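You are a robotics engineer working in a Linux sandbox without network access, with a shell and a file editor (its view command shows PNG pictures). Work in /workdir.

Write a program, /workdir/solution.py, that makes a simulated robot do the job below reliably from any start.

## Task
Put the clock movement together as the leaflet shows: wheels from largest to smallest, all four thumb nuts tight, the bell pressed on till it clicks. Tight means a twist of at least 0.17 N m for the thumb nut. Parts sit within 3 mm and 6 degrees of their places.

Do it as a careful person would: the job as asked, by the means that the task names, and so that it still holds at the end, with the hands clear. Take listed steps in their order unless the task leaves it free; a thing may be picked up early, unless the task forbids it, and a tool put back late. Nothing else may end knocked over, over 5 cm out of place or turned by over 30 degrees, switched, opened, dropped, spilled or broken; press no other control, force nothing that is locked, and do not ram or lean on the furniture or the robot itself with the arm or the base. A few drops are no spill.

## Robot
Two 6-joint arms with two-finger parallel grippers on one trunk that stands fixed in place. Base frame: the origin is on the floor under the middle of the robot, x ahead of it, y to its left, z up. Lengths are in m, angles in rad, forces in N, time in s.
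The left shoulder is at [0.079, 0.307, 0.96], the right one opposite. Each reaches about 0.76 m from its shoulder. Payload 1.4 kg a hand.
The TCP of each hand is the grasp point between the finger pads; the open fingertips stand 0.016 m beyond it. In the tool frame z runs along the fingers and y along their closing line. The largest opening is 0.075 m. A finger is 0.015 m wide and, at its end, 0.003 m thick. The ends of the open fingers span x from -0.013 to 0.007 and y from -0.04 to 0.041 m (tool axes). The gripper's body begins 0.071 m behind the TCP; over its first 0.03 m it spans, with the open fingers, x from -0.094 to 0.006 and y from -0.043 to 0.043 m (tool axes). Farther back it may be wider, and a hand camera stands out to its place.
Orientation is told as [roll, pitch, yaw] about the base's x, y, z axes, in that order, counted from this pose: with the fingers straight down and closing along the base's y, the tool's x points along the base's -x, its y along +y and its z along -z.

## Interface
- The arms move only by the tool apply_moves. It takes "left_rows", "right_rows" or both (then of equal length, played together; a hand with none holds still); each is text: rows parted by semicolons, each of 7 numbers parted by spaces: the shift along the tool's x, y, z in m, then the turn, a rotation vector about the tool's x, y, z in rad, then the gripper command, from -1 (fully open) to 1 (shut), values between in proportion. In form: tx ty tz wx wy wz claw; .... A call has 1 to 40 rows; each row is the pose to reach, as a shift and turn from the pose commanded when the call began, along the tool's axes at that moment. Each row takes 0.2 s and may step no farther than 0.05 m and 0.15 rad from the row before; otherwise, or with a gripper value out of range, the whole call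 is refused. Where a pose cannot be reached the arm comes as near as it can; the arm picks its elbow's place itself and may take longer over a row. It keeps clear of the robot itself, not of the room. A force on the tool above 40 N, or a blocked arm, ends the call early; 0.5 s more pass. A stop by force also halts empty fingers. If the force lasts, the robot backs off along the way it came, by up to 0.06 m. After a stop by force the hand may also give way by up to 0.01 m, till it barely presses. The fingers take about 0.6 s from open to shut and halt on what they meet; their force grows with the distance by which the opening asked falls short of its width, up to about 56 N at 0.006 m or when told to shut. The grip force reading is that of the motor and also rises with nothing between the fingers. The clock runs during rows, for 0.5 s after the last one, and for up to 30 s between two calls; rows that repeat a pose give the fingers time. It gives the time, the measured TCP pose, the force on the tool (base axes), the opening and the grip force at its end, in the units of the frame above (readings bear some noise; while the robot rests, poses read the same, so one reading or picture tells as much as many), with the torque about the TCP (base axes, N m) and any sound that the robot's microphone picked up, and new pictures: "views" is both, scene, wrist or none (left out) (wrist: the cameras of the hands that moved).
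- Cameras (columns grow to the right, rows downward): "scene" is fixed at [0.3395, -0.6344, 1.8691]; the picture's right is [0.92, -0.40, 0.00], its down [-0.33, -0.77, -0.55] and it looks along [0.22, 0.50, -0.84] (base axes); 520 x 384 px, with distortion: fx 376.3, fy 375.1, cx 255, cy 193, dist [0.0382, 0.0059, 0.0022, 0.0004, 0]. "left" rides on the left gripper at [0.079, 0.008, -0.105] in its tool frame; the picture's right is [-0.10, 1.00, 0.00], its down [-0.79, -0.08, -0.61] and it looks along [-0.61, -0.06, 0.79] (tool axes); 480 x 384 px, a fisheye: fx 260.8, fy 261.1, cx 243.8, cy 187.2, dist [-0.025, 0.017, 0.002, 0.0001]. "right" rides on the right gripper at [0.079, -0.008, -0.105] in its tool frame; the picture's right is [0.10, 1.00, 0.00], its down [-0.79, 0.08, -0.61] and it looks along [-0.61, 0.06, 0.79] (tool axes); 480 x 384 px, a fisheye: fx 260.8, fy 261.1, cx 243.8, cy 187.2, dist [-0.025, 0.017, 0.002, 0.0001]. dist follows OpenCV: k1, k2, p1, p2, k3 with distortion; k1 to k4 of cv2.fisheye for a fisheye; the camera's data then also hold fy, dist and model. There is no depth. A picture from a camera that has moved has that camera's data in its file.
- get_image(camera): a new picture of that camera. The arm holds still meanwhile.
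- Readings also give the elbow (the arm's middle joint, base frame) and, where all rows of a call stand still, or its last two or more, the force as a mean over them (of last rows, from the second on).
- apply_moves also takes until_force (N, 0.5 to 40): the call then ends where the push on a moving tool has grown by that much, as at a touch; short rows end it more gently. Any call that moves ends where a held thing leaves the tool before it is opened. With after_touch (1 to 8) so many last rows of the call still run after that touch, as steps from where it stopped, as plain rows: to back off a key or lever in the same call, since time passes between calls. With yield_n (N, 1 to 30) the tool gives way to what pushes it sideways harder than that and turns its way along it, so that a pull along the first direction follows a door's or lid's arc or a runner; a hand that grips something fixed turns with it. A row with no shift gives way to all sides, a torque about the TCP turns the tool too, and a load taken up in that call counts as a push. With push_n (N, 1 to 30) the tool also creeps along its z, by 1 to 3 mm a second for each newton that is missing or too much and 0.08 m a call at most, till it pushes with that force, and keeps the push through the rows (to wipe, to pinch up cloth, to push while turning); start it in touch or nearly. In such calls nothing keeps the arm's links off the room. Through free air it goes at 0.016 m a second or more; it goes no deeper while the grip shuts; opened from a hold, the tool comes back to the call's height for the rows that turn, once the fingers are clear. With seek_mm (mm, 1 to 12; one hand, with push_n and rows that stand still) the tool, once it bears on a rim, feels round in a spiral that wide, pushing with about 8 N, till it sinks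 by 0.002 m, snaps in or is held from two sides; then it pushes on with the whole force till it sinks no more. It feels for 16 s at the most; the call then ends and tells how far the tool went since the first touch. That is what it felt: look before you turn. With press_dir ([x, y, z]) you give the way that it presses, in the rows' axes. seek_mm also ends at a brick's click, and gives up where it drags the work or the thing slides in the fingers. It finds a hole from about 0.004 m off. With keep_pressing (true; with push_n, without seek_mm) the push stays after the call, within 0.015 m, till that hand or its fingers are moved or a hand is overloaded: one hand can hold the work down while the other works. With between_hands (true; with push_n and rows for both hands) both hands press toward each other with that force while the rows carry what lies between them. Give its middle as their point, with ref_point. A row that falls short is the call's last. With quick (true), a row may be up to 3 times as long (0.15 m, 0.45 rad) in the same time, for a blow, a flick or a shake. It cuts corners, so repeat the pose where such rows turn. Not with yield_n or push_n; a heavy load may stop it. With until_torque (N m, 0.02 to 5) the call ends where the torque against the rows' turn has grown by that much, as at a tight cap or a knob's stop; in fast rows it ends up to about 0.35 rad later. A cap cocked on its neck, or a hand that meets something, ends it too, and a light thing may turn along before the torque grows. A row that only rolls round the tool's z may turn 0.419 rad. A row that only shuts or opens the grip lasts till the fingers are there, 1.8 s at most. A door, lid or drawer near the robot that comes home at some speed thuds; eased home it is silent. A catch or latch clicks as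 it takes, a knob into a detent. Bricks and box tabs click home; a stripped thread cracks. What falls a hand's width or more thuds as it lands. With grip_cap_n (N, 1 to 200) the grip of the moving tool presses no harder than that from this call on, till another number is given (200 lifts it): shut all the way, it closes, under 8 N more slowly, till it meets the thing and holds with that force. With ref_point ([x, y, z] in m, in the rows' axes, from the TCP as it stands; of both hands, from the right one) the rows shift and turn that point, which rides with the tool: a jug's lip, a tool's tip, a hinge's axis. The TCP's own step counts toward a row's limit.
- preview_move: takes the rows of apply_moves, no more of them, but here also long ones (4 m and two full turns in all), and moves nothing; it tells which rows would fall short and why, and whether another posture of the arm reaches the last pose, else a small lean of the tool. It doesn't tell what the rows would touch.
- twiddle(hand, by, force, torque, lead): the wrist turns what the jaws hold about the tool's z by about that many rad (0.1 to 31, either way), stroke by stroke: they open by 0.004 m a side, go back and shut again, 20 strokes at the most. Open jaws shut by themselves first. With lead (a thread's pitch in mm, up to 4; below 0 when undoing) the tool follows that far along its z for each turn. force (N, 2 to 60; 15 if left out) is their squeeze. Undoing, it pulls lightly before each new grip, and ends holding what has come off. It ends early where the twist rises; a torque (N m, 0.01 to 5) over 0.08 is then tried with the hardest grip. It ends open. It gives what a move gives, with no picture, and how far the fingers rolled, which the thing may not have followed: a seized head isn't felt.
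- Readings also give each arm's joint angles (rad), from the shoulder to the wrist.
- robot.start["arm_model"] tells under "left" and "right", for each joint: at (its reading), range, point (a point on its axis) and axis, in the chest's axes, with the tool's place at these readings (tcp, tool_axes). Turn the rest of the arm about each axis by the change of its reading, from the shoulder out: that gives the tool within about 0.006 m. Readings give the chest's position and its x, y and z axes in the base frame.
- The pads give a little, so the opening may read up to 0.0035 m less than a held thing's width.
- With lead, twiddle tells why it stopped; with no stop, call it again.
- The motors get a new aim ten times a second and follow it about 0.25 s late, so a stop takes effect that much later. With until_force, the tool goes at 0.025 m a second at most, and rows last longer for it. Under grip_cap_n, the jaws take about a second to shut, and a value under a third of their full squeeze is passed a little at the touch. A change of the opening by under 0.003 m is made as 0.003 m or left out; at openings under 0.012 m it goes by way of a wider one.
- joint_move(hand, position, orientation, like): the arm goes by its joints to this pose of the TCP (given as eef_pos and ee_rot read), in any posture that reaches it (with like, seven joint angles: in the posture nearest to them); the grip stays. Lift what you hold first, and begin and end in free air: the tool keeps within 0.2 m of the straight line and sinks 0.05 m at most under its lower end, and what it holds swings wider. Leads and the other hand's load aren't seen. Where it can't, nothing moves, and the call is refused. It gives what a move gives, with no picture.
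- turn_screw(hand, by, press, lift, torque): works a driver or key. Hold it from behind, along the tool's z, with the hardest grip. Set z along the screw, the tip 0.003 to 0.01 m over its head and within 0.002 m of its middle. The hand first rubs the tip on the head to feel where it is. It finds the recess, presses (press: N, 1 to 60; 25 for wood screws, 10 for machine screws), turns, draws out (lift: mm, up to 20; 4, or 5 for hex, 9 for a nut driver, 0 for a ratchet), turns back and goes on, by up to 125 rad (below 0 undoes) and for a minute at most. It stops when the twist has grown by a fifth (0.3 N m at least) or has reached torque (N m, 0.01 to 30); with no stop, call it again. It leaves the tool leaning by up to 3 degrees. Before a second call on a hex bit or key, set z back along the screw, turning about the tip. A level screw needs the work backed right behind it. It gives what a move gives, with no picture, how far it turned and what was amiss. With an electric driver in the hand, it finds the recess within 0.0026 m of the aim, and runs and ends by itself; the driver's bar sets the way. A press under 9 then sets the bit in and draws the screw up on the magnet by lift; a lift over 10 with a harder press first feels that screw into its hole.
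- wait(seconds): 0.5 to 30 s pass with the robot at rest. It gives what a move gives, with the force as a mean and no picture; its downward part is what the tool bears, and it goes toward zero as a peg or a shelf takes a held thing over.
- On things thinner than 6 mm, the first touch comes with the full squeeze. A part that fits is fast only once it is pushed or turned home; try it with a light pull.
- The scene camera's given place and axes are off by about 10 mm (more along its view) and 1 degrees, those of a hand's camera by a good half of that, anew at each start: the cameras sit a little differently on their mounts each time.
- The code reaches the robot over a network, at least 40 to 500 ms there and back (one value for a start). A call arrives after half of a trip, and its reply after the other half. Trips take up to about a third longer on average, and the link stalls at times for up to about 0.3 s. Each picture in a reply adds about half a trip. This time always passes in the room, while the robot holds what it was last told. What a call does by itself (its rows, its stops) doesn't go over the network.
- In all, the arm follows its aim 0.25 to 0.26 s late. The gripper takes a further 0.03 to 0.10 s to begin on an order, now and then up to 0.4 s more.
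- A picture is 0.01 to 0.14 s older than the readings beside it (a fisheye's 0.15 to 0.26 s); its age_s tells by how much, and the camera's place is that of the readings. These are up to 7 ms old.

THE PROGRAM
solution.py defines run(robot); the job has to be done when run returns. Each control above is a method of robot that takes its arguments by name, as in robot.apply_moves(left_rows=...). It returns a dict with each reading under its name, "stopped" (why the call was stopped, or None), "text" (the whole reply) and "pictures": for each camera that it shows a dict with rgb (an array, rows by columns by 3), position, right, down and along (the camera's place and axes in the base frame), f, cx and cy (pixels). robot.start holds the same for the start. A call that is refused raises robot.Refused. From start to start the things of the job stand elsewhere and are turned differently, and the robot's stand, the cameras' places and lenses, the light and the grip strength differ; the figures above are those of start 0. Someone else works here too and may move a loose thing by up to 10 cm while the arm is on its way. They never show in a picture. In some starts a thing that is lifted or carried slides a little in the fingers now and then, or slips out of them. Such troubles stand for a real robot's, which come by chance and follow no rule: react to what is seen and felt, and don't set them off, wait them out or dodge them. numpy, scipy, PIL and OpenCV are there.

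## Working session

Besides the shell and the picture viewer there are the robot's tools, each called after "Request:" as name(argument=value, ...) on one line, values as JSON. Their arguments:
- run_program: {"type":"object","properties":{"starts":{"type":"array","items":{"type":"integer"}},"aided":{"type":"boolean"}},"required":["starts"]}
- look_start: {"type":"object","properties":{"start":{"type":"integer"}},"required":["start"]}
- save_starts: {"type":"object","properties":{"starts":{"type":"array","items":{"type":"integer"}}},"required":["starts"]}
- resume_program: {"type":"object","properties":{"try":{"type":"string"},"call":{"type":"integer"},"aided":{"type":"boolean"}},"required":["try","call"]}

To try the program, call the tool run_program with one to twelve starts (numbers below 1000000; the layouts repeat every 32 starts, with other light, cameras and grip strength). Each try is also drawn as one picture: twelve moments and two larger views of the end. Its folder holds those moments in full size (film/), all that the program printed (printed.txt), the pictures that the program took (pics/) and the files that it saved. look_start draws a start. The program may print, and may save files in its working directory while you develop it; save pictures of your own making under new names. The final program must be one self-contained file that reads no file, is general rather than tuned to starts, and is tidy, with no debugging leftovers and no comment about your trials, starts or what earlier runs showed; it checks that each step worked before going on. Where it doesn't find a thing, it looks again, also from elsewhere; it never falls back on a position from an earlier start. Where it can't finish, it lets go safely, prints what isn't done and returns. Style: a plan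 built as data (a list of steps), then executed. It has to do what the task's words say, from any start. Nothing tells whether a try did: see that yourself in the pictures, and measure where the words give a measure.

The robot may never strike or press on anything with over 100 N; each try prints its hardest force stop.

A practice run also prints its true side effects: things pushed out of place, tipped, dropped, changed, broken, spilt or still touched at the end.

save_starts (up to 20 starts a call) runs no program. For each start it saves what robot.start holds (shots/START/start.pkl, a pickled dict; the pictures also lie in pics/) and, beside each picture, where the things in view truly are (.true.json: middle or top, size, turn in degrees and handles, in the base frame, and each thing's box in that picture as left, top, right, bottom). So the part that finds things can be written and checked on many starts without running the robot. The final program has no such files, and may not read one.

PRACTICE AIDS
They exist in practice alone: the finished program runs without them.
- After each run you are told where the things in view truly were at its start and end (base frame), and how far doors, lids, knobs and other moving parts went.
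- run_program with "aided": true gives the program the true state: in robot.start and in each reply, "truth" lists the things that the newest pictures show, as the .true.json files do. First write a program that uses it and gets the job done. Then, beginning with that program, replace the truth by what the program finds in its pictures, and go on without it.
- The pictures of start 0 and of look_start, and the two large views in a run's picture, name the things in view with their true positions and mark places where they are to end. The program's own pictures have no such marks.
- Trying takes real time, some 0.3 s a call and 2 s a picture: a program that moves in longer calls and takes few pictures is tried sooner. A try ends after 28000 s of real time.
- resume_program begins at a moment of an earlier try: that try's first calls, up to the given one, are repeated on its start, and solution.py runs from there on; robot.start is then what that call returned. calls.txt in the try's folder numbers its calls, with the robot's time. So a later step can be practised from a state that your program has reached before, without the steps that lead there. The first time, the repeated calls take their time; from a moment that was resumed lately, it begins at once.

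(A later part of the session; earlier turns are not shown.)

```bash
cd /workdir; cat src/50_arm.py src/55_find.py src/60_bench.py
```

```text
# ---------------------------------------------------------------- moving an arm

PINCH = np.array([-1.5, 0, 11.5]) * MM


def pinching(place, heading, tilt):
    """The tool pose that has the spot between the fingertips at this place."""
    return hand_pose(place, heading, tilt) @ pose(-PINCH)


def between(a, b, part):
    turn = Rotation.from_matrix(b[:3, :3] @ a[:3, :3].T).as_rotvec()
    return pose(a[:3, 3] + (b[:3, 3] - a[:3, 3]) * part, spin(turn * part) @ a[:3, :3])


def straight(a, b, stride=0.02):
    step = step_between(a, b)
    count = max(1, math.ceil(np.linalg.norm(step[:3]) / stride), math.ceil(np.linalg.norm(step[3:]) / 0.13))
    return [between(a, b, (k + 1) / count) for k in range(count)]


class Arm(Limb):
    """Moves are lists of joint angles as the robot reads them; tool poses are true ones."""
    TREMOR = np.array([11, 25, -25, 20, 20, 20]) / 1000
    WRIST_TREMOR = np.array([0, 0, 0, 17, 19, 17]) / 1000
    STIFFNESS = np.array([75, 78, 70, 10.5, 9, 4.5])

    def __init__(self, robot, belief, side):
        super().__init__(belief, side, robot.start)
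        self.robot, self.claw, self.held, self.parked, self.synced = robot, -1.0, None, False, False
        self.aim, self.sag, self.sag_gain = self.joints, np.zeros(6), 1.0
        self.studied, self.sounds = False, []

    @property
    def force(self):
        return np.array(self.reply[self.side + '_contact_force'])

    @property
    def twist(self):
        """How hard the held thing resists a clockwise turn about the upright through the pinch."""
        lever = -self.pose[:3, :3] @ PINCH
        return self.reply[self.side + '_ft_torque'][2] + np.cross(lever, self.force)[2]

    @property
    def heading(self):
        return math.atan2(-self.pose[0, 1], self.pose[1, 1])

    @property
    def pinch(self):
        return carried(self.pose, PINCH)

    @property
    def aimed(self):
        """Where the present aim would take the tool in free air."""
        return self.pose_at(self.aim - self.sag)

    def distance_to(self, place):
        return np.linalg.norm((place - SHOULDER[self.side])[:2])

    def heading_to(self, place):
        return math.atan2(place[1] - SHOULDER[self.side][1], place[0] - SHOULDER[self.side][0])

    def pose_at(self, joints):
        return tool_pose(self.side, joints + self.offsets.value) @ self.play.value

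    def joints_at(self, tool):
        return joints_for(self.side, tool @ inverse(self.play.value))[0] - self.offsets.value

    def aim_at(self, tool):
        return self.joints_at(tool) + self.sag

    def room(self, tool):
        """By how much the pose is within reach, in rad of the joint that is nearest to its end."""
        joints, spare = joints_for(self.side, tool)
        read = joints - self.offsets.value
        return min((read - JOINT_LOW).min(), (JOINT_HIGH - read).min(), read[2] - 0.58, spare * 30)

    def set_opening(self, opening):
        self.claw = float(np.clip(1 - opening / 0.0375, -1, 1))

    def send(self, aims, look=False, **options):
        """Plays the aims in as many calls as it takes; tells whether they ran to their end."""
        while aims:
            part, aims, start = aims[:40], aims[40:], tool_pose(self.side, self.aim)
            steps = [step_between(start, tool_pose(self.side, aim)) for aim in part]
            rows = ';'.join(' '.join(f'{value:.6f}' for value in (*step, self.claw)) for step in steps)
            views = 'wrist' if look and not aims else 'none'
            self.read(self.robot.apply_moves(**{self.side + '_rows': rows}, views=views, **options))
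            self.aim, self.parked = part[-1], False
            self.sounds.append(str(self.reply.get('heard') or ''))
            if self.reply['stopped']:
                self.aim, self.sag_gain, self.synced = self.joints + self.sag, 1.0, False
                return False
        return True

    def move(self, aims, look=False, **options):
        if not self.send(aims, look, **options):
            raise Trouble(f'the {self.side} arm was stopped ({self.reply["stopped"]})')

    def pause(self, rows, look=False):
        self.move([self.aim] * rows, look)

    def sync(self):
        """In free air: after a stop the robot's own aim is unknown, and a move by the joints sets it anew."""
        tool = tool_pose(self.side, self.joints + self.sag)
        self.aim, self.sag_gain = self.joints + self.sag, 1.0
        self.read(self.robot.joint_move(hand=self.side, position=list(tool[:3, 3]), like=self.reply[self.side + '_joint angles'],
                                        orientation=list(Rotation.from_matrix(tool[:3, :3] @ DOWN).as_euler('xyz'))))
        self.synced = True

    def sweep(self, start, end, stride=0.035):
        count = 1
        while True:
            aims = [start + (end - start) * k / count for k in range(count + 1)]
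            tools = [tool_pose(self.side, aim) for aim in aims]
            steps = np.array([step_between(a, b) for a, b in zip(tools, tools[1:])])
            excess = max(np.linalg.norm(steps[:, :3], axis=1).max() / stride, np.linalg.norm(steps[:, 3:], axis=1).max() / 0.12)
            if excess <= 1:
                return aims[1:]
            count = max(count + 1, int(count * excess))

    def through(self, tools, stride=0.035):
        """Aims that lead from the present one through these poses."""
        aims = [self.aim]
        for tool in tools:
            aims += self.sweep(aims[-1], self.aim_at(tool), stride)
        return aims[1:]

    def line(self, tool, stride=0.02):
        return self.through(straight(self.aimed, tool, stride))

    def raised(self, tool, height):
        """The pose lifted to a height, and drawn toward the shoulder as far as the reach asks."""
        tool = shifted(tool, UP * max(0, height - tool[2, 3]))
        inward = unit((SHOULDER[self.side] - tool[:3, 3]) * [1, 1, 0])
        for _ in range(60):
            if self.joints_at(tool)[2] > 0.66:
                break
            tool = shifted(tool, inward * 0.003)
        return tool

    def lift(self, by, look=False):
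        self.sag_gain = 1.0
        self.move(self.line(self.raised(self.pose, self.pose[2, 3] + by), 0.008), look)

    @staticmethod
    def tremor(aim, size, count=8):
        """A fading tremor frees the joints from their friction, so that they come to rest on their aim."""
        return [aim + size * (1 - k / count) * (-1) ** k for k in range(count + 1)]

    def settle(self, aims, look=True):
        self.move(aims + self.tremor(aims[-1], self.TREMOR), look)
        self.sag = self.sag + self.sag_gain * (self.aim - self.joints - self.sag)
        self.sag_gain = max(0.35, self.sag_gain / 2)

    def trim(self, change, look=False):
        """Turns the wrist's joints by a little while friction holds the others."""
        aim = np.r_[self.aim[:3], (self.joints + self.sag + change)[3:]]
        self.move(self.tremor(aim, self.WRIST_TREMOR, 6), look)

    def nod(self, angle, look=False):
        """Lowers the tool by the shoulder alone: on that arc the other joints' friction cannot lead it astray."""
        aims = self.sweep(self.aim, self.aim + [0, angle, 0, 0, 0, 0], 0.003)
        self.move(aims + aims[-1:] * 2, look)

    def bias(self, force):
        """How far the soft joints' aims have to lie off for the fingertips to push with this force."""
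        slopes = [(carried(self.pose_at(self.joints + step), PINCH) - self.pinch) / 1e-4 for step in np.eye(6) * 1e-4]
        return np.array(slopes) @ force / self.STIFFNESS

    def relax(self):
        self.move(self.sweep(self.aim, self.joints + self.sag, 0.01))

    def shut(self, look=False):
        self.claw = 1.0
        self.pause(5, look)

    def open(self, opening):
        self.set_opening(opening)
        self.pause(3)


# ---------------------------------------------------------------- finding the things

class Finder:
    """The things on the bench, and how they are found in pictures."""

    def __init__(self):
        self.belief, self.things = Filter(), []
        self.chest, self.tray, self.rest = self.add('chest', CHEST), self.add('board', TRAY), self.add('plate rest', REST)
        self.plate, self.front = self.add('back plate', BACK_PLATE), self.add('front plate', FRONT_PLATE, 14, 13)
        names = 'spring barrel', 'large wheel', 'middle wheel', 'small wheel'
        self.wheels = [self.add(*wheel, 2 * HUB_RADIUS) for wheel in zip(names, WHEELS, (25.5, 28, 31, 35))]
        self.pillars = [self.add('pillar', PILLAR, 31, 16) for _ in STUDS]
        self.nuts = [self.add('thumb nut', NUT, 10.5, 2 * NUT_RADIUS) for _ in STUDS]
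        self.bell = self.add('bell', BELL, 25, 14)
        for thing, at in zip(self.wheels + self.pillars, WHEEL_PEGS + PILLAR_PEGS):
            thing.put(self.tray, pose(np.array([*at, BAIZE]) * MM), spread(1.2, 0.5, 0.3, 0.01))

    def add(self, *details):
        self.things.append(Thing(self.belief, *details))
        return self.things[-1]

    def evidence(self, thing, looks, most=3):
        """Fits the thing in the pictures that show it best, and sums up by how much they speak for it."""
        ranks, total = [], 0
        for look in looks:
            with look:
                shown = look.shown(thing)
                ranks.append(shown / look.distance(thing) * (shown > 2 * thing.shape.share))
        for rank, look in sorted(zip(ranks, looks), key=lambda pair: -pair[0])[:most]:
            with look:
                if rank > 0 and (look.see(thing) or thing in look.fits):
                    fit = look.fits[thing]
                    total += min(fit.score - thing.shape.needs, fit.good)
            if total < -0.15:
                break
        return total

    def settle_on(self, thing, guesses, sigma, looks):
        """Of the guessed poses keeps the one that the pictures bear out best, if any. What the thing bears has a say."""
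        least = 0.3 if thing is self.rest else 0.12
        start, results = self.belief.state(), []
        for guess in guesses:
            thing.put(None, guess, sigma)
            total = self.evidence(thing, looks)
            if total > least:
                total += sum(max(0, self.evidence(other, looks, 1)) for other in self.things if other.bearer is thing)
            results.append((total, self.belief.state()))
            self.belief.restore(start)
        best, state = max(results + [(least, start)], key=lambda result: result[0])
        self.belief.restore(state)
        thing.found = best > least
        return thing.found

    def could_stand(self, thing, at):
        """Whether the pose is before the chest and outside the other things."""
        if self.chest.known and not 0.01 < -carried(inverse(self.chest.pose), at[:3, 3])[0] < 0.4:
            return False
        body = np.array([at[:3, 3] + UP * z for z in (0.012, 0.02)])
        aside = (thing, self.chest, self.rest, self.front if thing is self.rest else self.tray)
        return all(other.shape.distance(carried(inverse(other.pose), body)).min() > 0.008 for other in self.things
                   if other.known and other not in aside)

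    def spots(self, thing, looks):
        """Poses on the bench at which something like the thing shows, the likeliest first."""
        found = []
        for look in looks:
            with look:
                camera = look.limb.camera
                middle = (camera[:3, 3] + unit(camera[:3, 2] * [1, 1, 0]) * 0.12) * [1, 1, 0] + UP * BENCH
                found += look.picture.scan(camera, thing.shape, middle, 0.24, 14 if thing.shape.round else 2)
        spots = []
        for _, at in sorted(found, key=lambda pair: -pair[0]):
            if self.could_stand(thing, at) and all(np.linalg.norm(at[:3, 3] - other[:3, 3]) > 0.02 for other in spots):
                spots.append(at)
        return spots

    def find_chest(self, looks):
        guesses = [upright(x, y, BENCH) for x in np.arange(0.55, 0.87, 0.05) for y in (-0.15, -0.09, -0.03)]
        return self.settle_on(self.chest, guesses, spread(15, 1, 0.1, 1), looks)

    def find(self, thing, looks):
        """Looks for a thing that stands on the bench."""
        thing.found = False
        guesses = self.spots(thing, looks)[:8 if thing.shape.round else 4]
        if thing.bearer is self.tray and self.tray.known:
            guesses.append(thing.pose)
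        sigma = spread(4, 0.5, 0.3, 0.01) if thing.shape.round else spread(10, 0.5, 0.2, 4)
        if thing in (self.plate, self.tray):
            guesses += [guess @ upright(0, 0, 0, math.pi) for guess in guesses]
        if thing is self.front:
            guesses, sigma = [shifted(guess, UP * REST_HEIGHT * MM / 2) for guess in guesses], spread(10, 5, 3, 4)
        return self.settle_on(thing, guesses, sigma, looks)

    @staticmethod
    def compare(things, looks):
        for look in looks:
            with look:
                for thing in things:
                    look.see(thing)

    def take_stock(self, looks):
        """Gives up the places of the loose things that these pictures speak against, and looks for all that is missing."""
        large, small = [self.tray, self.front, self.plate, self.rest], [self.bell] + self.nuts + self.wheels + self.pillars
        for group in (large, small):
            loose = [thing for thing in group if thing.bearer in (None, self.tray)]
            for thing in loose:
                if thing.known and thing is not self.rest and self.evidence(thing, looks) < 0:
                    thing.found = False
            for thing in loose:
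                if not thing.found:
                    self.find(thing, looks)
            if group is large:
                self.compare([self.chest] + loose, looks)
        if not self.rest.found and self.front.known and self.front.bearer is None and self.front.place[2] > BENCH + 0.005:
            self.rest.put(None, upright(*self.front.place[:2], BENCH, math.pi / 2), spread(8, 0.1, 0.1, 8))


# ---------------------------------------------------------------- getting about over the bench, and looking

TRAVEL = 0.93
WIDE_OPEN = 0.075


class Bench(Finder):
    def __init__(self, robot):
        super().__init__()
        self.robot, self.missed = robot, []
        self.left, self.right = self.arms = [Arm(robot, self.belief, side) for side in SHOULDER]

    @staticmethod
    def arm_points(arm, tool, opening):
        """Points on the hand and on the motor that stands out from the wrist."""
        joints = joints_for(arm.side, tool)[0]
        motor = carried(tool, -LINKS[5]) + spin(UP * joints[0]) @ spin((0, joints[1:4].sum(), 0)) @ [-0.036, 0, 0]
        return np.vstack([carried(tool, hand_points(round(opening, 3))), motor + [[0.045, 0, 0], [0.032, 0.032, 0], [0.032, -0.032, 0]]])

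    def clearance(self, arm, tool, opening, but=()):
        """How far a hand in this pose keeps from the things, and (with some allowance) from the bench and the chest."""
        points = self.arm_points(arm, tool, opening)
        gaps = [points[:, 2].min() - BENCH + 0.003]
        for thing in self.things:
            if thing.known and thing not in but and not isinstance(thing.bearer, Arm):
                near = points[points[:, 2] < BENCH + 0.13] if thing is not self.chest else points
                if len(near):
                    gaps.append(thing.shape.distance(carried(inverse(thing.pose), near)).min() - 0.006 * (thing is self.chest))
        return min(gaps)

    def off_the_chest(self, arm, tool):
        """The pose, drawn back so far that the arm and its load pass the knobs."""
        points = self.arm_points(arm, tool, WIDE_OPEN)
        if arm.held:
            points = np.vstack([points, carried(tool @ arm.held.local.value, arm.held.shape.points)])
        depth = carried(inverse(self.chest.pose), points)[:, 0].max() + Drawers.KNOB_LENGTH * MM + 0.02 if self.chest.known else 0
        return shifted(tool, [-max(0, depth), 0, 0])

    def route(self, arm, tool, height=TRAVEL):
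        """Aims that go up to a height, across, and down to the pose; the other arm is sent out of the way first."""
        for other in self.arms:
            if other is not arm and not other.parked:
                self.park(other)
        return self.way(arm, tool, height)

    def way(self, arm, tool, height):
        first, last = (arm.joints_at(arm.raised(end, height)) for end in (arm.aimed, tool))
        across = [arm.raised(arm.pose_at(joints), height) for joints in [first] + arm.sweep(first, last, 0.03)]
        return arm.through([self.off_the_chest(arm, via) for via in across] + [tool], 0.04)

    def park(self, arm):
        side = np.sign(SHOULDER[arm.side][1])
        arm.move(self.way(arm, hand_pose((0.25, 0.45 * side, 0.98), 0.6 * side, 0.1), TRAVEL + 0.02))
        arm.parked = True

    def vantage(self, arm, spot, height, turn):
        """The most upright pose at this height from which the hand's camera has a clear view of the spot."""
        for tilt in np.arange(4, 46, 2) * DEG:
            tool = hand_pose(UP * height, arm.heading_to(spot) + turn, tilt)
            camera = tool @ arm.mount.value
            sight = camera[:3, :3] @ [0, -0.25, 1]
            tool = shifted(tool, spot - camera[:3, 3] - sight * (spot[2] - camera[2, 3]) / sight[2])
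            if arm.room(tool) > 0.08 and np.allclose(self.off_the_chest(arm, tool), tool):
                return tool
        return None

    def glance(self, arm):
        if arm.side not in arm.reply.get('pictures', {}):
            arm.reply['pictures'] = self.robot.get_image(camera=arm.side)['pictures']
        return Look(arm, self.things)

    def view(self, arm, spot, height=TRAVEL, turn=0.0):
        """Goes to look at the spot; gives the picture in a list, which is empty where there is no vantage."""
        tool = self.vantage(arm, spot, height, turn)
        if tool is None:
            return []
        if not arm.held:
            arm.set_opening(WIDE_OPEN)
        aims = self.route(arm, tool, min(height, TRAVEL))
        arm.move(aims + aims[-1:] * 2, True)
        return [self.glance(arm)]

    def calibrate(self):
        """Sets each arm's aim and finds its camera's place on the hand."""
        for arm in self.arms:
            arm.sync()
            if not any(arm.fit_mount(self.robot.get_image(camera=arm.side)['pictures'][arm.side]) for _ in range(3)):
                print(f'The {arm.side} fingers are hard to make out; going by the given place of that camera.')

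    def survey_chest(self):
        looks = []
        for heading in (0.25, 0.0, 0.5):
            for arm in self.arms:
                way = -heading * np.sign(SHOULDER[arm.side][1])
                place = SHOULDER[arm.side] + [0.25 * math.cos(way), 0.25 * math.sin(way), 0.02]
                aims = self.way(arm, hand_pose(place, way, 25 * DEG), TRAVEL)
                arm.move(aims + aims[-1:] * 2, True)
                looks.append(self.glance(arm))
            if self.find_chest(looks):
                return looks
        raise Trouble('the chest of drawers was not found')

    def sweep_views(self, turn):
        """Pictures of the whole bench, each taken by the nearer hand."""
        looks = []
        for arm, ys in ((self.left, np.arange(0.4, -0.01, -0.1)), (self.right, np.arange(0.05, -0.56, -0.1))):
            for k, y in enumerate(ys):
                depth = (0.1, 0.22)[(k + (turn != 0)) % 2]
                looks += self.view(arm, np.array([self.chest.place[0] - depth, y, BENCH]), TRAVEL, turn)
        return looks

    def search(self, wanted, looks):
        """Adds pictures of the whole bench, from one side after another, till these things are found."""
        for turn in (0, 0.4, -0.4):
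            looks = looks + self.sweep_views(turn)
            self.take_stock(looks)
            if all(thing.known for thing in wanted):
                return
        raise Trouble('not found: ' + ', '.join(thing.name for thing in wanted if not thing.known))

    def survey(self):
        self.calibrate()
        self.search([thing for thing in self.things if thing is not self.rest], self.survey_chest())

    def look_for(self, thing):
        """Looks round about the place where the thing was and, if that fails, everywhere."""
        spot = thing.place * [1, 1, 0] + UP * BENCH
        arms = sorted(self.arms, key=lambda arm: arm.distance_to(spot) + 0.2 * bool(arm.held))
        looks = []
        for arm in arms:
            if not looks:
                for turn, across in ((0, 0), (0.4, 0.06), (-0.4, -0.06)):
                    looks += self.view(arm, spot + [0, across, 0], TRAVEL, turn)
        self.take_stock(looks)
        if thing.bearer is self.plate and self.plate.known and self.evidence(thing, looks) < 0:
            thing.lose()
            self.take_stock(looks)
        if not thing.known:
            self.search([thing], looks)
```

```bash
cd /workdir; cat src/65_stance.py src/70_handle.py
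```

```text
# ---------------------------------------------------------------- choosing how to take a thing

@dataclass(eq=False)
class Fitting:
    """A thing, its seat on the back plate, and how far the pin that it goes over stands above that seat."""
    thing: Thing
    seat: np.ndarray
    top: float


@dataclass
class Stance:
    """The hand's tilt, and its headings where it takes a thing and where it gives it up."""
    cost: float = math.inf
    arm: Arm = None
    tilt: float = 0.0
    take: float = 0.0
    give: float = 0.0


TILTS = np.arange(8, 51, 3) * DEG
TURNS = np.arange(-90, 91, 10) * DEG
WIDER_TO_TAKE, WIDER_TO_LEAVE = 0.02, 0.009
RELAY_COST = 3.0
BENCH_DEPTH = 0.35


def tilt_cost(tilt):
    return 0.15 * tilt / DEG + 0.02 * np.maximum(0, tilt / DEG - 25) ** 2


def cheapest(stances):
    return min([Stance(), *stances], key=lambda stance: stance.cost)


class Chooser(Bench):
    def awkwardness(self, arm, thing, place, heading, tilt, wider, rise):
        """How crowded and how twisted a pinch of the thing at this place is; infinite where it can't be done."""
        tool = pinching(place + UP * thing.pinch, heading, tilt)
        if min(arm.room(tool), arm.room(shifted(tool, UP * rise))) < 0.07:
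            return math.inf
        gap = self.clearance(arm, tool, thing.width + wider, [thing]) / MM
        return math.inf if gap < 1 else max(0, 7 - gap) + 1.5 * abs(wrapped(heading - arm.heading_to(place)))

    def giving(self, arm, thing, goal, top, tilt, headings=None):
        headings = arm.heading_to(goal[:3, 3]) + TURNS if headings is None else headings
        return min((self.awkwardness(arm, thing, goal[:3, 3], heading, tilt, WIDER_TO_LEAVE, top + 0.016), heading)
                   for heading in headings)

    def stance(self, arm, thing, start, goal, top, care=1.0):
        """The best way for this arm to carry the thing from one pose to another; the hand's tilt can't change on the way."""
        found = []
        for tilt in TILTS:
            if tilt_cost(tilt) * care > cheapest(found).cost:
                break
            takes = sorted((self.awkwardness(arm, thing, start[:3, 3], heading, tilt, WIDER_TO_TAKE, 0.036), heading)
                           for heading in arm.heading_to(start[:3, 3]) + TURNS)
            for cost, take in takes[:1] if thing.shape.round else takes:
                if cost < math.inf:
                    bearing, turn = arm.heading_to(goal[:3, 3]), yaw_of(goal) - yaw_of(start)
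                    headings = None if thing.shape.round else [bearing + wrapped(take + turn - bearing, math.pi)]
                    more, give = self.giving(arm, thing, goal, top, tilt, headings)
                    found.append(Stance(cost + more + tilt_cost(tilt) * care, arm, tilt, take, give))
        return cheapest(found)

    def free_room(self, points, but, overhang=0.0):
        """How far these spots on the bench lie from the things, from the chest's knobs and from the bench's front edge."""
        depth = -carried(inverse(self.chest.pose), points)[..., 0]
        gaps = [BENCH_DEPTH + overhang - depth, depth - Drawers.KNOB_LENGTH * MM]
        for thing in self.things:
            if thing.known and thing.bearer is None and thing not in (self.chest, *but):
                local = carried(inverse(upright(*thing.place, yaw_of(thing.pose))), points)
                gaps += [solid.beside(local) for solid in thing.shape.solids]
        return np.min(gaps, 0)

    def free_poses(self, thing):
        """Poses in which the thing can be stood on the bench."""
        ys = [other.place[1] for other in self.things if other.known and other is not self.chest]
        yaws = [0.0] if thing.shape.round else np.arange(0, 180, 22.5) * DEG
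        poses = [upright(x, y, BENCH, yaw) for x in self.chest.place[0] - np.arange(0.1, BENCH_DEPTH, 0.015)
                 for y in np.arange(min(ys), max(ys), 0.015) for yaw in yaws]
        gaps = self.free_room(np.array([carried(at, thing.shape.points[::3]) for at in poses]), [thing]).min(1)
        return [(at, gap) for at, gap in zip(poses, gaps) if gap > 0.014]

    def relay(self, thing, goal, top):
        """The best way over a stop on the bench, where the thing is taken anew with another tilt or by the other hand."""
        best, free = (math.inf, None, None), self.free_poses(thing)
        for first in self.arms:
            for second in self.arms:
                def promise(option):
                    place = option[0][:3, 3]
                    return (max(first.distance_to(place), first.distance_to(thing.place))
                            + 2 * max(second.distance_to(place), second.distance_to(goal[:3, 3]) - 0.03) - min(option[1], 0.04))

                for stop, _ in sorted(free, key=promise)[:9:2]:
                    there = self.stance(first, thing, thing.pose, stop, 0, 0.25)
                    if there.cost + RELAY_COST < best[0]:
                        cost = there.cost + RELAY_COST + self.stance(second, thing, stop, goal, top).cost
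                        best = min(best, (cost, there, stop), key=lambda option: option[0])
        return best


# ---------------------------------------------------------------- picking up, and putting over a pin

FEELING_ROUND = np.array([(0, 0), (0, 0), (1.8, 0), (-1.8, 0), (0, 1.5), (0, -1.5), (3.5, 0), (-3.5, 0)]) * MM


class Handler(Chooser):
    def look(self, arm, target=None, doubt=None, anew=False):
        """Updates what is known from a picture of this hand: the large things first, for they tell best how the hand stands."""
        look = self.glance(arm)
        for thing in sorted(self.things, key=lambda thing: (thing.shape.round, thing is not target, -look.shown(thing))):
            if thing is arm.held:
                look.see_held(thing, anew)
            elif thing is target and doubt is not None:
                look.see(thing, doubt)
            elif thing is not self.chest and not isinstance(thing.bearer, Arm):
                look.see(thing, None if thing.shape.round or thing.bearer else thing.doubt(6, 0.1, 0.1, 3))
        return look

    def watch(self, arm, thing, within):
        """Looks, and makes sure that the thing is still there, within so many mm."""
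        for doubt in within, 2 * within:
            look = self.look(arm, thing, thing.doubt(doubt, 0.2, 0.1, doubt / 2))
            if look.saw(thing) or thing not in look.fits:
                return
            arm.pause(1, True)
        self.missed.append(thing)
        raise Trouble(f'the {thing.name} is not where it was')

    def study(self, arm):
        """Views of the back plate from three sides tell how this arm's readings are off."""
        for turn in () if arm.studied else (0.6, -0.6, 0):
            if self.view(arm, self.plate.place + UP * 0.04, TRAVEL + 0.02, turn):
                self.look(arm, self.plate)
        arm.studied = True

    def approach(self, arm, thing, tool):
        """Goes to the travelling height over the pose, and looks whether it is safe to go down."""
        aims = self.route(arm, arm.raised(tool, TRAVEL))
        arm.move(aims + aims[-1:] * 2, True)
        self.watch(arm, thing, 6)

    def straddle(self, arm, thing, spot, heading, tilt, heights):
        """Brings the open fingertips down round a spot of the thing."""
        self.approach(arm, thing, pinching(carried(thing.pose, spot) + UP * heights[0], heading, tilt))
        for up in heights:
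            arm.settle(arm.line(pinching(carried(thing.pose, spot) + UP * up, heading, tilt)))
            self.watch(arm, thing, 3)
        self.centre(arm, thing, spot, heading, tilt)

    def centre(self, arm, thing, spot, heading, tilt):
        for _ in range(4):
            arm.settle(arm.line(pinching(carried(thing.pose, spot), heading, tilt)))
            self.watch(arm, thing, 2)
            miss = arm.pinch - carried(thing.pose, spot)
            if np.linalg.norm(miss[:2]) < 1.6 * MM and abs(miss[2]) < 2 * MM:
                return
        if np.linalg.norm(miss) > 4 * MM:
            raise Trouble(f'the fingers did not get round the {thing.name}')

    def pick(self, thing, stance):
        arm = stance.arm
        self.study(arm)
        arm.set_opening(thing.width + WIDER_TO_TAKE)
        self.straddle(arm, thing, UP * thing.pinch, stance.take, stance.tilt, (0.035, 0.016 - thing.pinch / 4))
        arm.shut(True)
        if abs(arm.opening + 0.0015 - thing.width) > 0.003:
            raise Trouble(f'the fingers did not close on the {thing.name} as they should')
        local = inverse(arm.pose) @ thing.pose
        axis = unit(local[:3, 2] * [1, 0, 1])
        across = unit(local[:3, 0] - axis * (local[:3, 0] @ axis))
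        foot = carried(local, UP * thing.pinch) * [1, 0, 1] - axis * thing.pinch
        thing.put(arm, pose(foot, np.c_[across, np.cross(axis, across), axis]), thing.doubt(0.5, 0.5, 0.7, 1))
        arm.held = thing
        self.look(arm, anew=True)
        arm.lift(0.036)
        arm.lift(0.014, True)
        self.check_hold(arm)
        self.look(arm, anew=True)

    @staticmethod
    def check_hold(arm):
        if arm.opening < arm.held.width / 2:
            raise Trouble(f'the {arm.held.name} has slipped out of the fingers')

    @staticmethod
    def holding(arm, goal, heading):
        """The tool pose that has the held thing upright at the goal."""
        local = arm.held.local.value
        tool = hand_pose((0, 0, 0), heading, math.atan2(-local[0, 2], -local[2, 2]))
        tool = pose(axes=spin(np.cross((tool @ local)[:3, 2], UP))) @ tool
        if not arm.held.shape.round:
            tool = upright(0, 0, 0, wrapped(yaw_of(goal) - yaw_of(tool @ local), math.pi)) @ tool
        return shifted(tool, goal[:3, 3] - (tool @ local)[:3, 3])

    @staticmethod
    def nodded(arm, joints, level):
        """The joint angles after a nod that takes the held thing's foot to this level."""
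        for _ in range(3):
            foot = (arm.pose_at(joints) @ arm.held.local.value)[:3, 3]
            joints = joints + np.eye(6)[1] * (foot[2] - level) / (arm.distance_to(foot) - LINKS[0, 0])
        return joints

    def miss(self, arm, joints, goal):
        """By how much a nod from these joint angles would miss the goal: along x and y, and by the turn at the corners."""
        at = arm.pose_at(self.nodded(arm, joints, goal[2, 3])) @ arm.held.local.value
        turn = 0 if arm.held.shape.round else wrapped(yaw_of(at) - yaw_of(goal), math.pi)
        return np.r_[at[:2, 3] - goal[:2, 3], turn * np.hypot(*STUDS[0]) * MM]

    def hover(self, arm, goal, heading, height):
        return arm.pose_at(self.nodded(arm, arm.joints_at(self.holding(arm, goal, heading)), goal[2, 3] + height))

    def take_aim(self, arm, goal, heading):
        """Holds the thing over a goal (a function, as each picture tells more of it) so that a nod will take it there."""
        for _ in range(4):
            arm.settle(arm.line(self.hover(arm, goal(), heading, 0.01)))
            self.watch(arm, self.plate, 3)
            if np.linalg.norm(self.miss(arm, arm.joints, goal())) < 3 * MM and arm.held.place[2] > goal()[2, 3] + 4 * MM:
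                break
        for _ in range(2):
            if np.linalg.norm(self.miss(arm, arm.joints, goal())) < 0.6 * MM:
                break
            for _ in range(4):
                miss = self.miss(arm, arm.joints, goal())
                if np.linalg.norm(miss) < 0.5 * MM:
                    break
                slopes = np.array([self.miss(arm, arm.joints + step, goal()) - miss for step in np.eye(6)[3:] * 1e-3]).T / 1e-3
                damping = np.diag([1e-5, 1e-5, 1e-2 if arm.held.shape.round else 1e-5])
                arm.trim(np.r_[0, 0, 0, -np.linalg.solve(slopes.T @ slopes + damping, slopes.T @ miss).clip(-0.06, 0.06)])
            self.watch(arm, self.plate, 2)

    def sink(self, arm, level, depth):
        """Nods down to a level and on, till the held thing is so deep below it or bears on something."""
        free, still = arm.force[2], 0
        arm.nod(self.nodded(arm, arm.joints, level - MM)[1] - arm.joints[1] + 0.008)
        for _ in range(10):
            height = arm.held.place[2]
            if height < level - depth or still >= 3 or arm.force[2] - free > 6:
                break
            arm.nod(0.006)
            still = still + 1 if arm.held.place[2] > height - 0.7 * MM else 0

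    def off_seat(self, fitting):
        """Where the thing's foot is, counted from its seat."""
        return carried(inverse(self.plate.pose @ fitting.seat), fitting.thing.place)

    def put_over(self, arm, fitting, heading):
        """Gets the held thing's hole over the top of its pin; where it bears on the pin, tries a little to the side."""
        def goal():
            return shifted(self.plate.pose @ fitting.seat, spin(UP * heading) @ [*aside, fitting.top])

        aside = FEELING_ROUND[0]
        self.approach(arm, self.plate, self.hover(arm, goal(), heading, 0.018))
        self.check_hold(arm)
        arm.settle(arm.line(self.hover(arm, goal(), heading, 0.018)))
        self.watch(arm, self.plate, 3)
        for aside in FEELING_ROUND:
            self.take_aim(arm, goal, heading)
            above = arm.aim - np.eye(6)[1] * 0.015
            self.sink(arm, goal()[2, 3], 5 * MM)
            self.look(arm, self.plate)
            off = self.off_seat(fitting)
            if off[2] < fitting.top - 3 * MM and np.linalg.norm(off[:2]) < 5 * MM:
                return
            arm.move(arm.sweep(arm.aim, above))
        raise Trouble(f'the {fitting.thing.name} did not go over its pin')

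    def lower(self, arm, fitting, heading):
        """Slides the held thing down its pin."""
        for beyond in 0.004, 0.008, 0.012, 0.016:
            aims = arm.line(self.holding(arm, shifted(self.plate.pose @ fitting.seat, -UP * beyond), heading), 0.004)
            arm.move(aims + aims[-1:])
            if self.off_seat(fitting)[2] < 1.5 * MM:
                break
        self.look(arm, self.plate)
        if self.off_seat(fitting)[2] > 6 * MM:
            raise Trouble(f'the {fitting.thing.name} is stuck on its pin')

    def hand_over(self, arm, seat):
        """From now on the back plate bears the held thing."""
        thing, arm.held = arm.held, None
        turn = 0 if thing.shape.round else round((yaw_of(thing.pose) - yaw_of(self.plate.pose)) / math.pi) * math.pi
        thing.put(self.plate, seat @ upright(0, 0, 0, turn), thing.doubt(0.5, 1, 0.5, 0.5))
        self.belief.loosen(self.plate.local, spread(0.5, 0, 0, 0.3))

    @staticmethod
    def withdraw(arm, opening):
        arm.relax()
        arm.open(opening)
        arm.sag = np.zeros(6)
        arm.lift(0.055, True)

    def set_down(self, arm, goal, heading):
        thing = arm.held
        arm.move(self.route(arm, arm.raised(self.hover(arm, goal, heading, 0.02), TRAVEL)))
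        for height in 0.025, 0.01:
            arm.settle(arm.line(self.hover(arm, goal, heading, height)))
            self.look(arm)
        self.sink(arm, BENCH, 0.015)
        arm.held = None
        thing.put(None, upright(*thing.place[:2], BENCH, yaw_of(thing.pose)), thing.doubt(2, 0.3, 0.1, 2))
        self.withdraw(arm, thing.width + WIDER_TO_LEAVE)
        self.look(arm, thing, thing.doubt(4, 0.1, 0.1, 3))

    def put_away(self, arm):
        """Stands the held thing on the nearest free spot of the bench."""
        thing, local = arm.held, arm.held.local.value
        for goal, _ in sorted(self.free_poses(thing), key=lambda option: np.linalg.norm(option[0][:2, 3] - thing.place[:2]) - 2 * min(option[1], 0.04))[:200]:
            cost, heading = self.giving(arm, thing, goal, 0, math.atan2(-local[0, 2], -local[2, 2]), self.headings_for(arm, goal))
            if cost < math.inf:
                return self.set_down(arm, goal, heading)
        raise Trouble(f'there is no free spot for the {thing.name}')

    def headings_for(self, arm, goal):
        """The headings at which the hand may hold its load at the goal; None for all."""
        if arm.held.shape.round:
            return None
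        bearing = arm.heading_to(goal[:3, 3])
        return [bearing + wrapped(arm.heading + yaw_of(goal) - yaw_of(arm.held.pose) - bearing, math.pi)]

    def fetch(self, fitting):
        """Gets the thing into a hand that can take it to its seat; gives that arm and its heading there."""
        thing, goal = fitting.thing, self.plate.pose @ fitting.seat
        if isinstance(thing.bearer, Arm):
            arm, local = thing.bearer, thing.local.value
            cost, heading = self.giving(arm, thing, goal, fitting.top, math.atan2(-local[0, 2], -local[2, 2]), self.headings_for(arm, goal))
            if cost < math.inf:
                return arm, heading
            self.put_away(arm)

        def direct():
            return cheapest(self.stance(arm, thing, thing.pose, goal, fitting.top) for arm in self.arms)

        stance = direct()
        if stance.cost > 2 * RELAY_COST:
            cost, there, stop = self.relay(thing, goal, fitting.top)
            if cost < stance.cost:
                self.pick(thing, there)
                self.set_down(there.arm, stop, there.give)
                stance = direct()
        if stance.arm is None:
            raise Trouble(f'no hand can take the {thing.name} to its place')
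        self.pick(thing, stance)
        return stance.arm, stance.give
```

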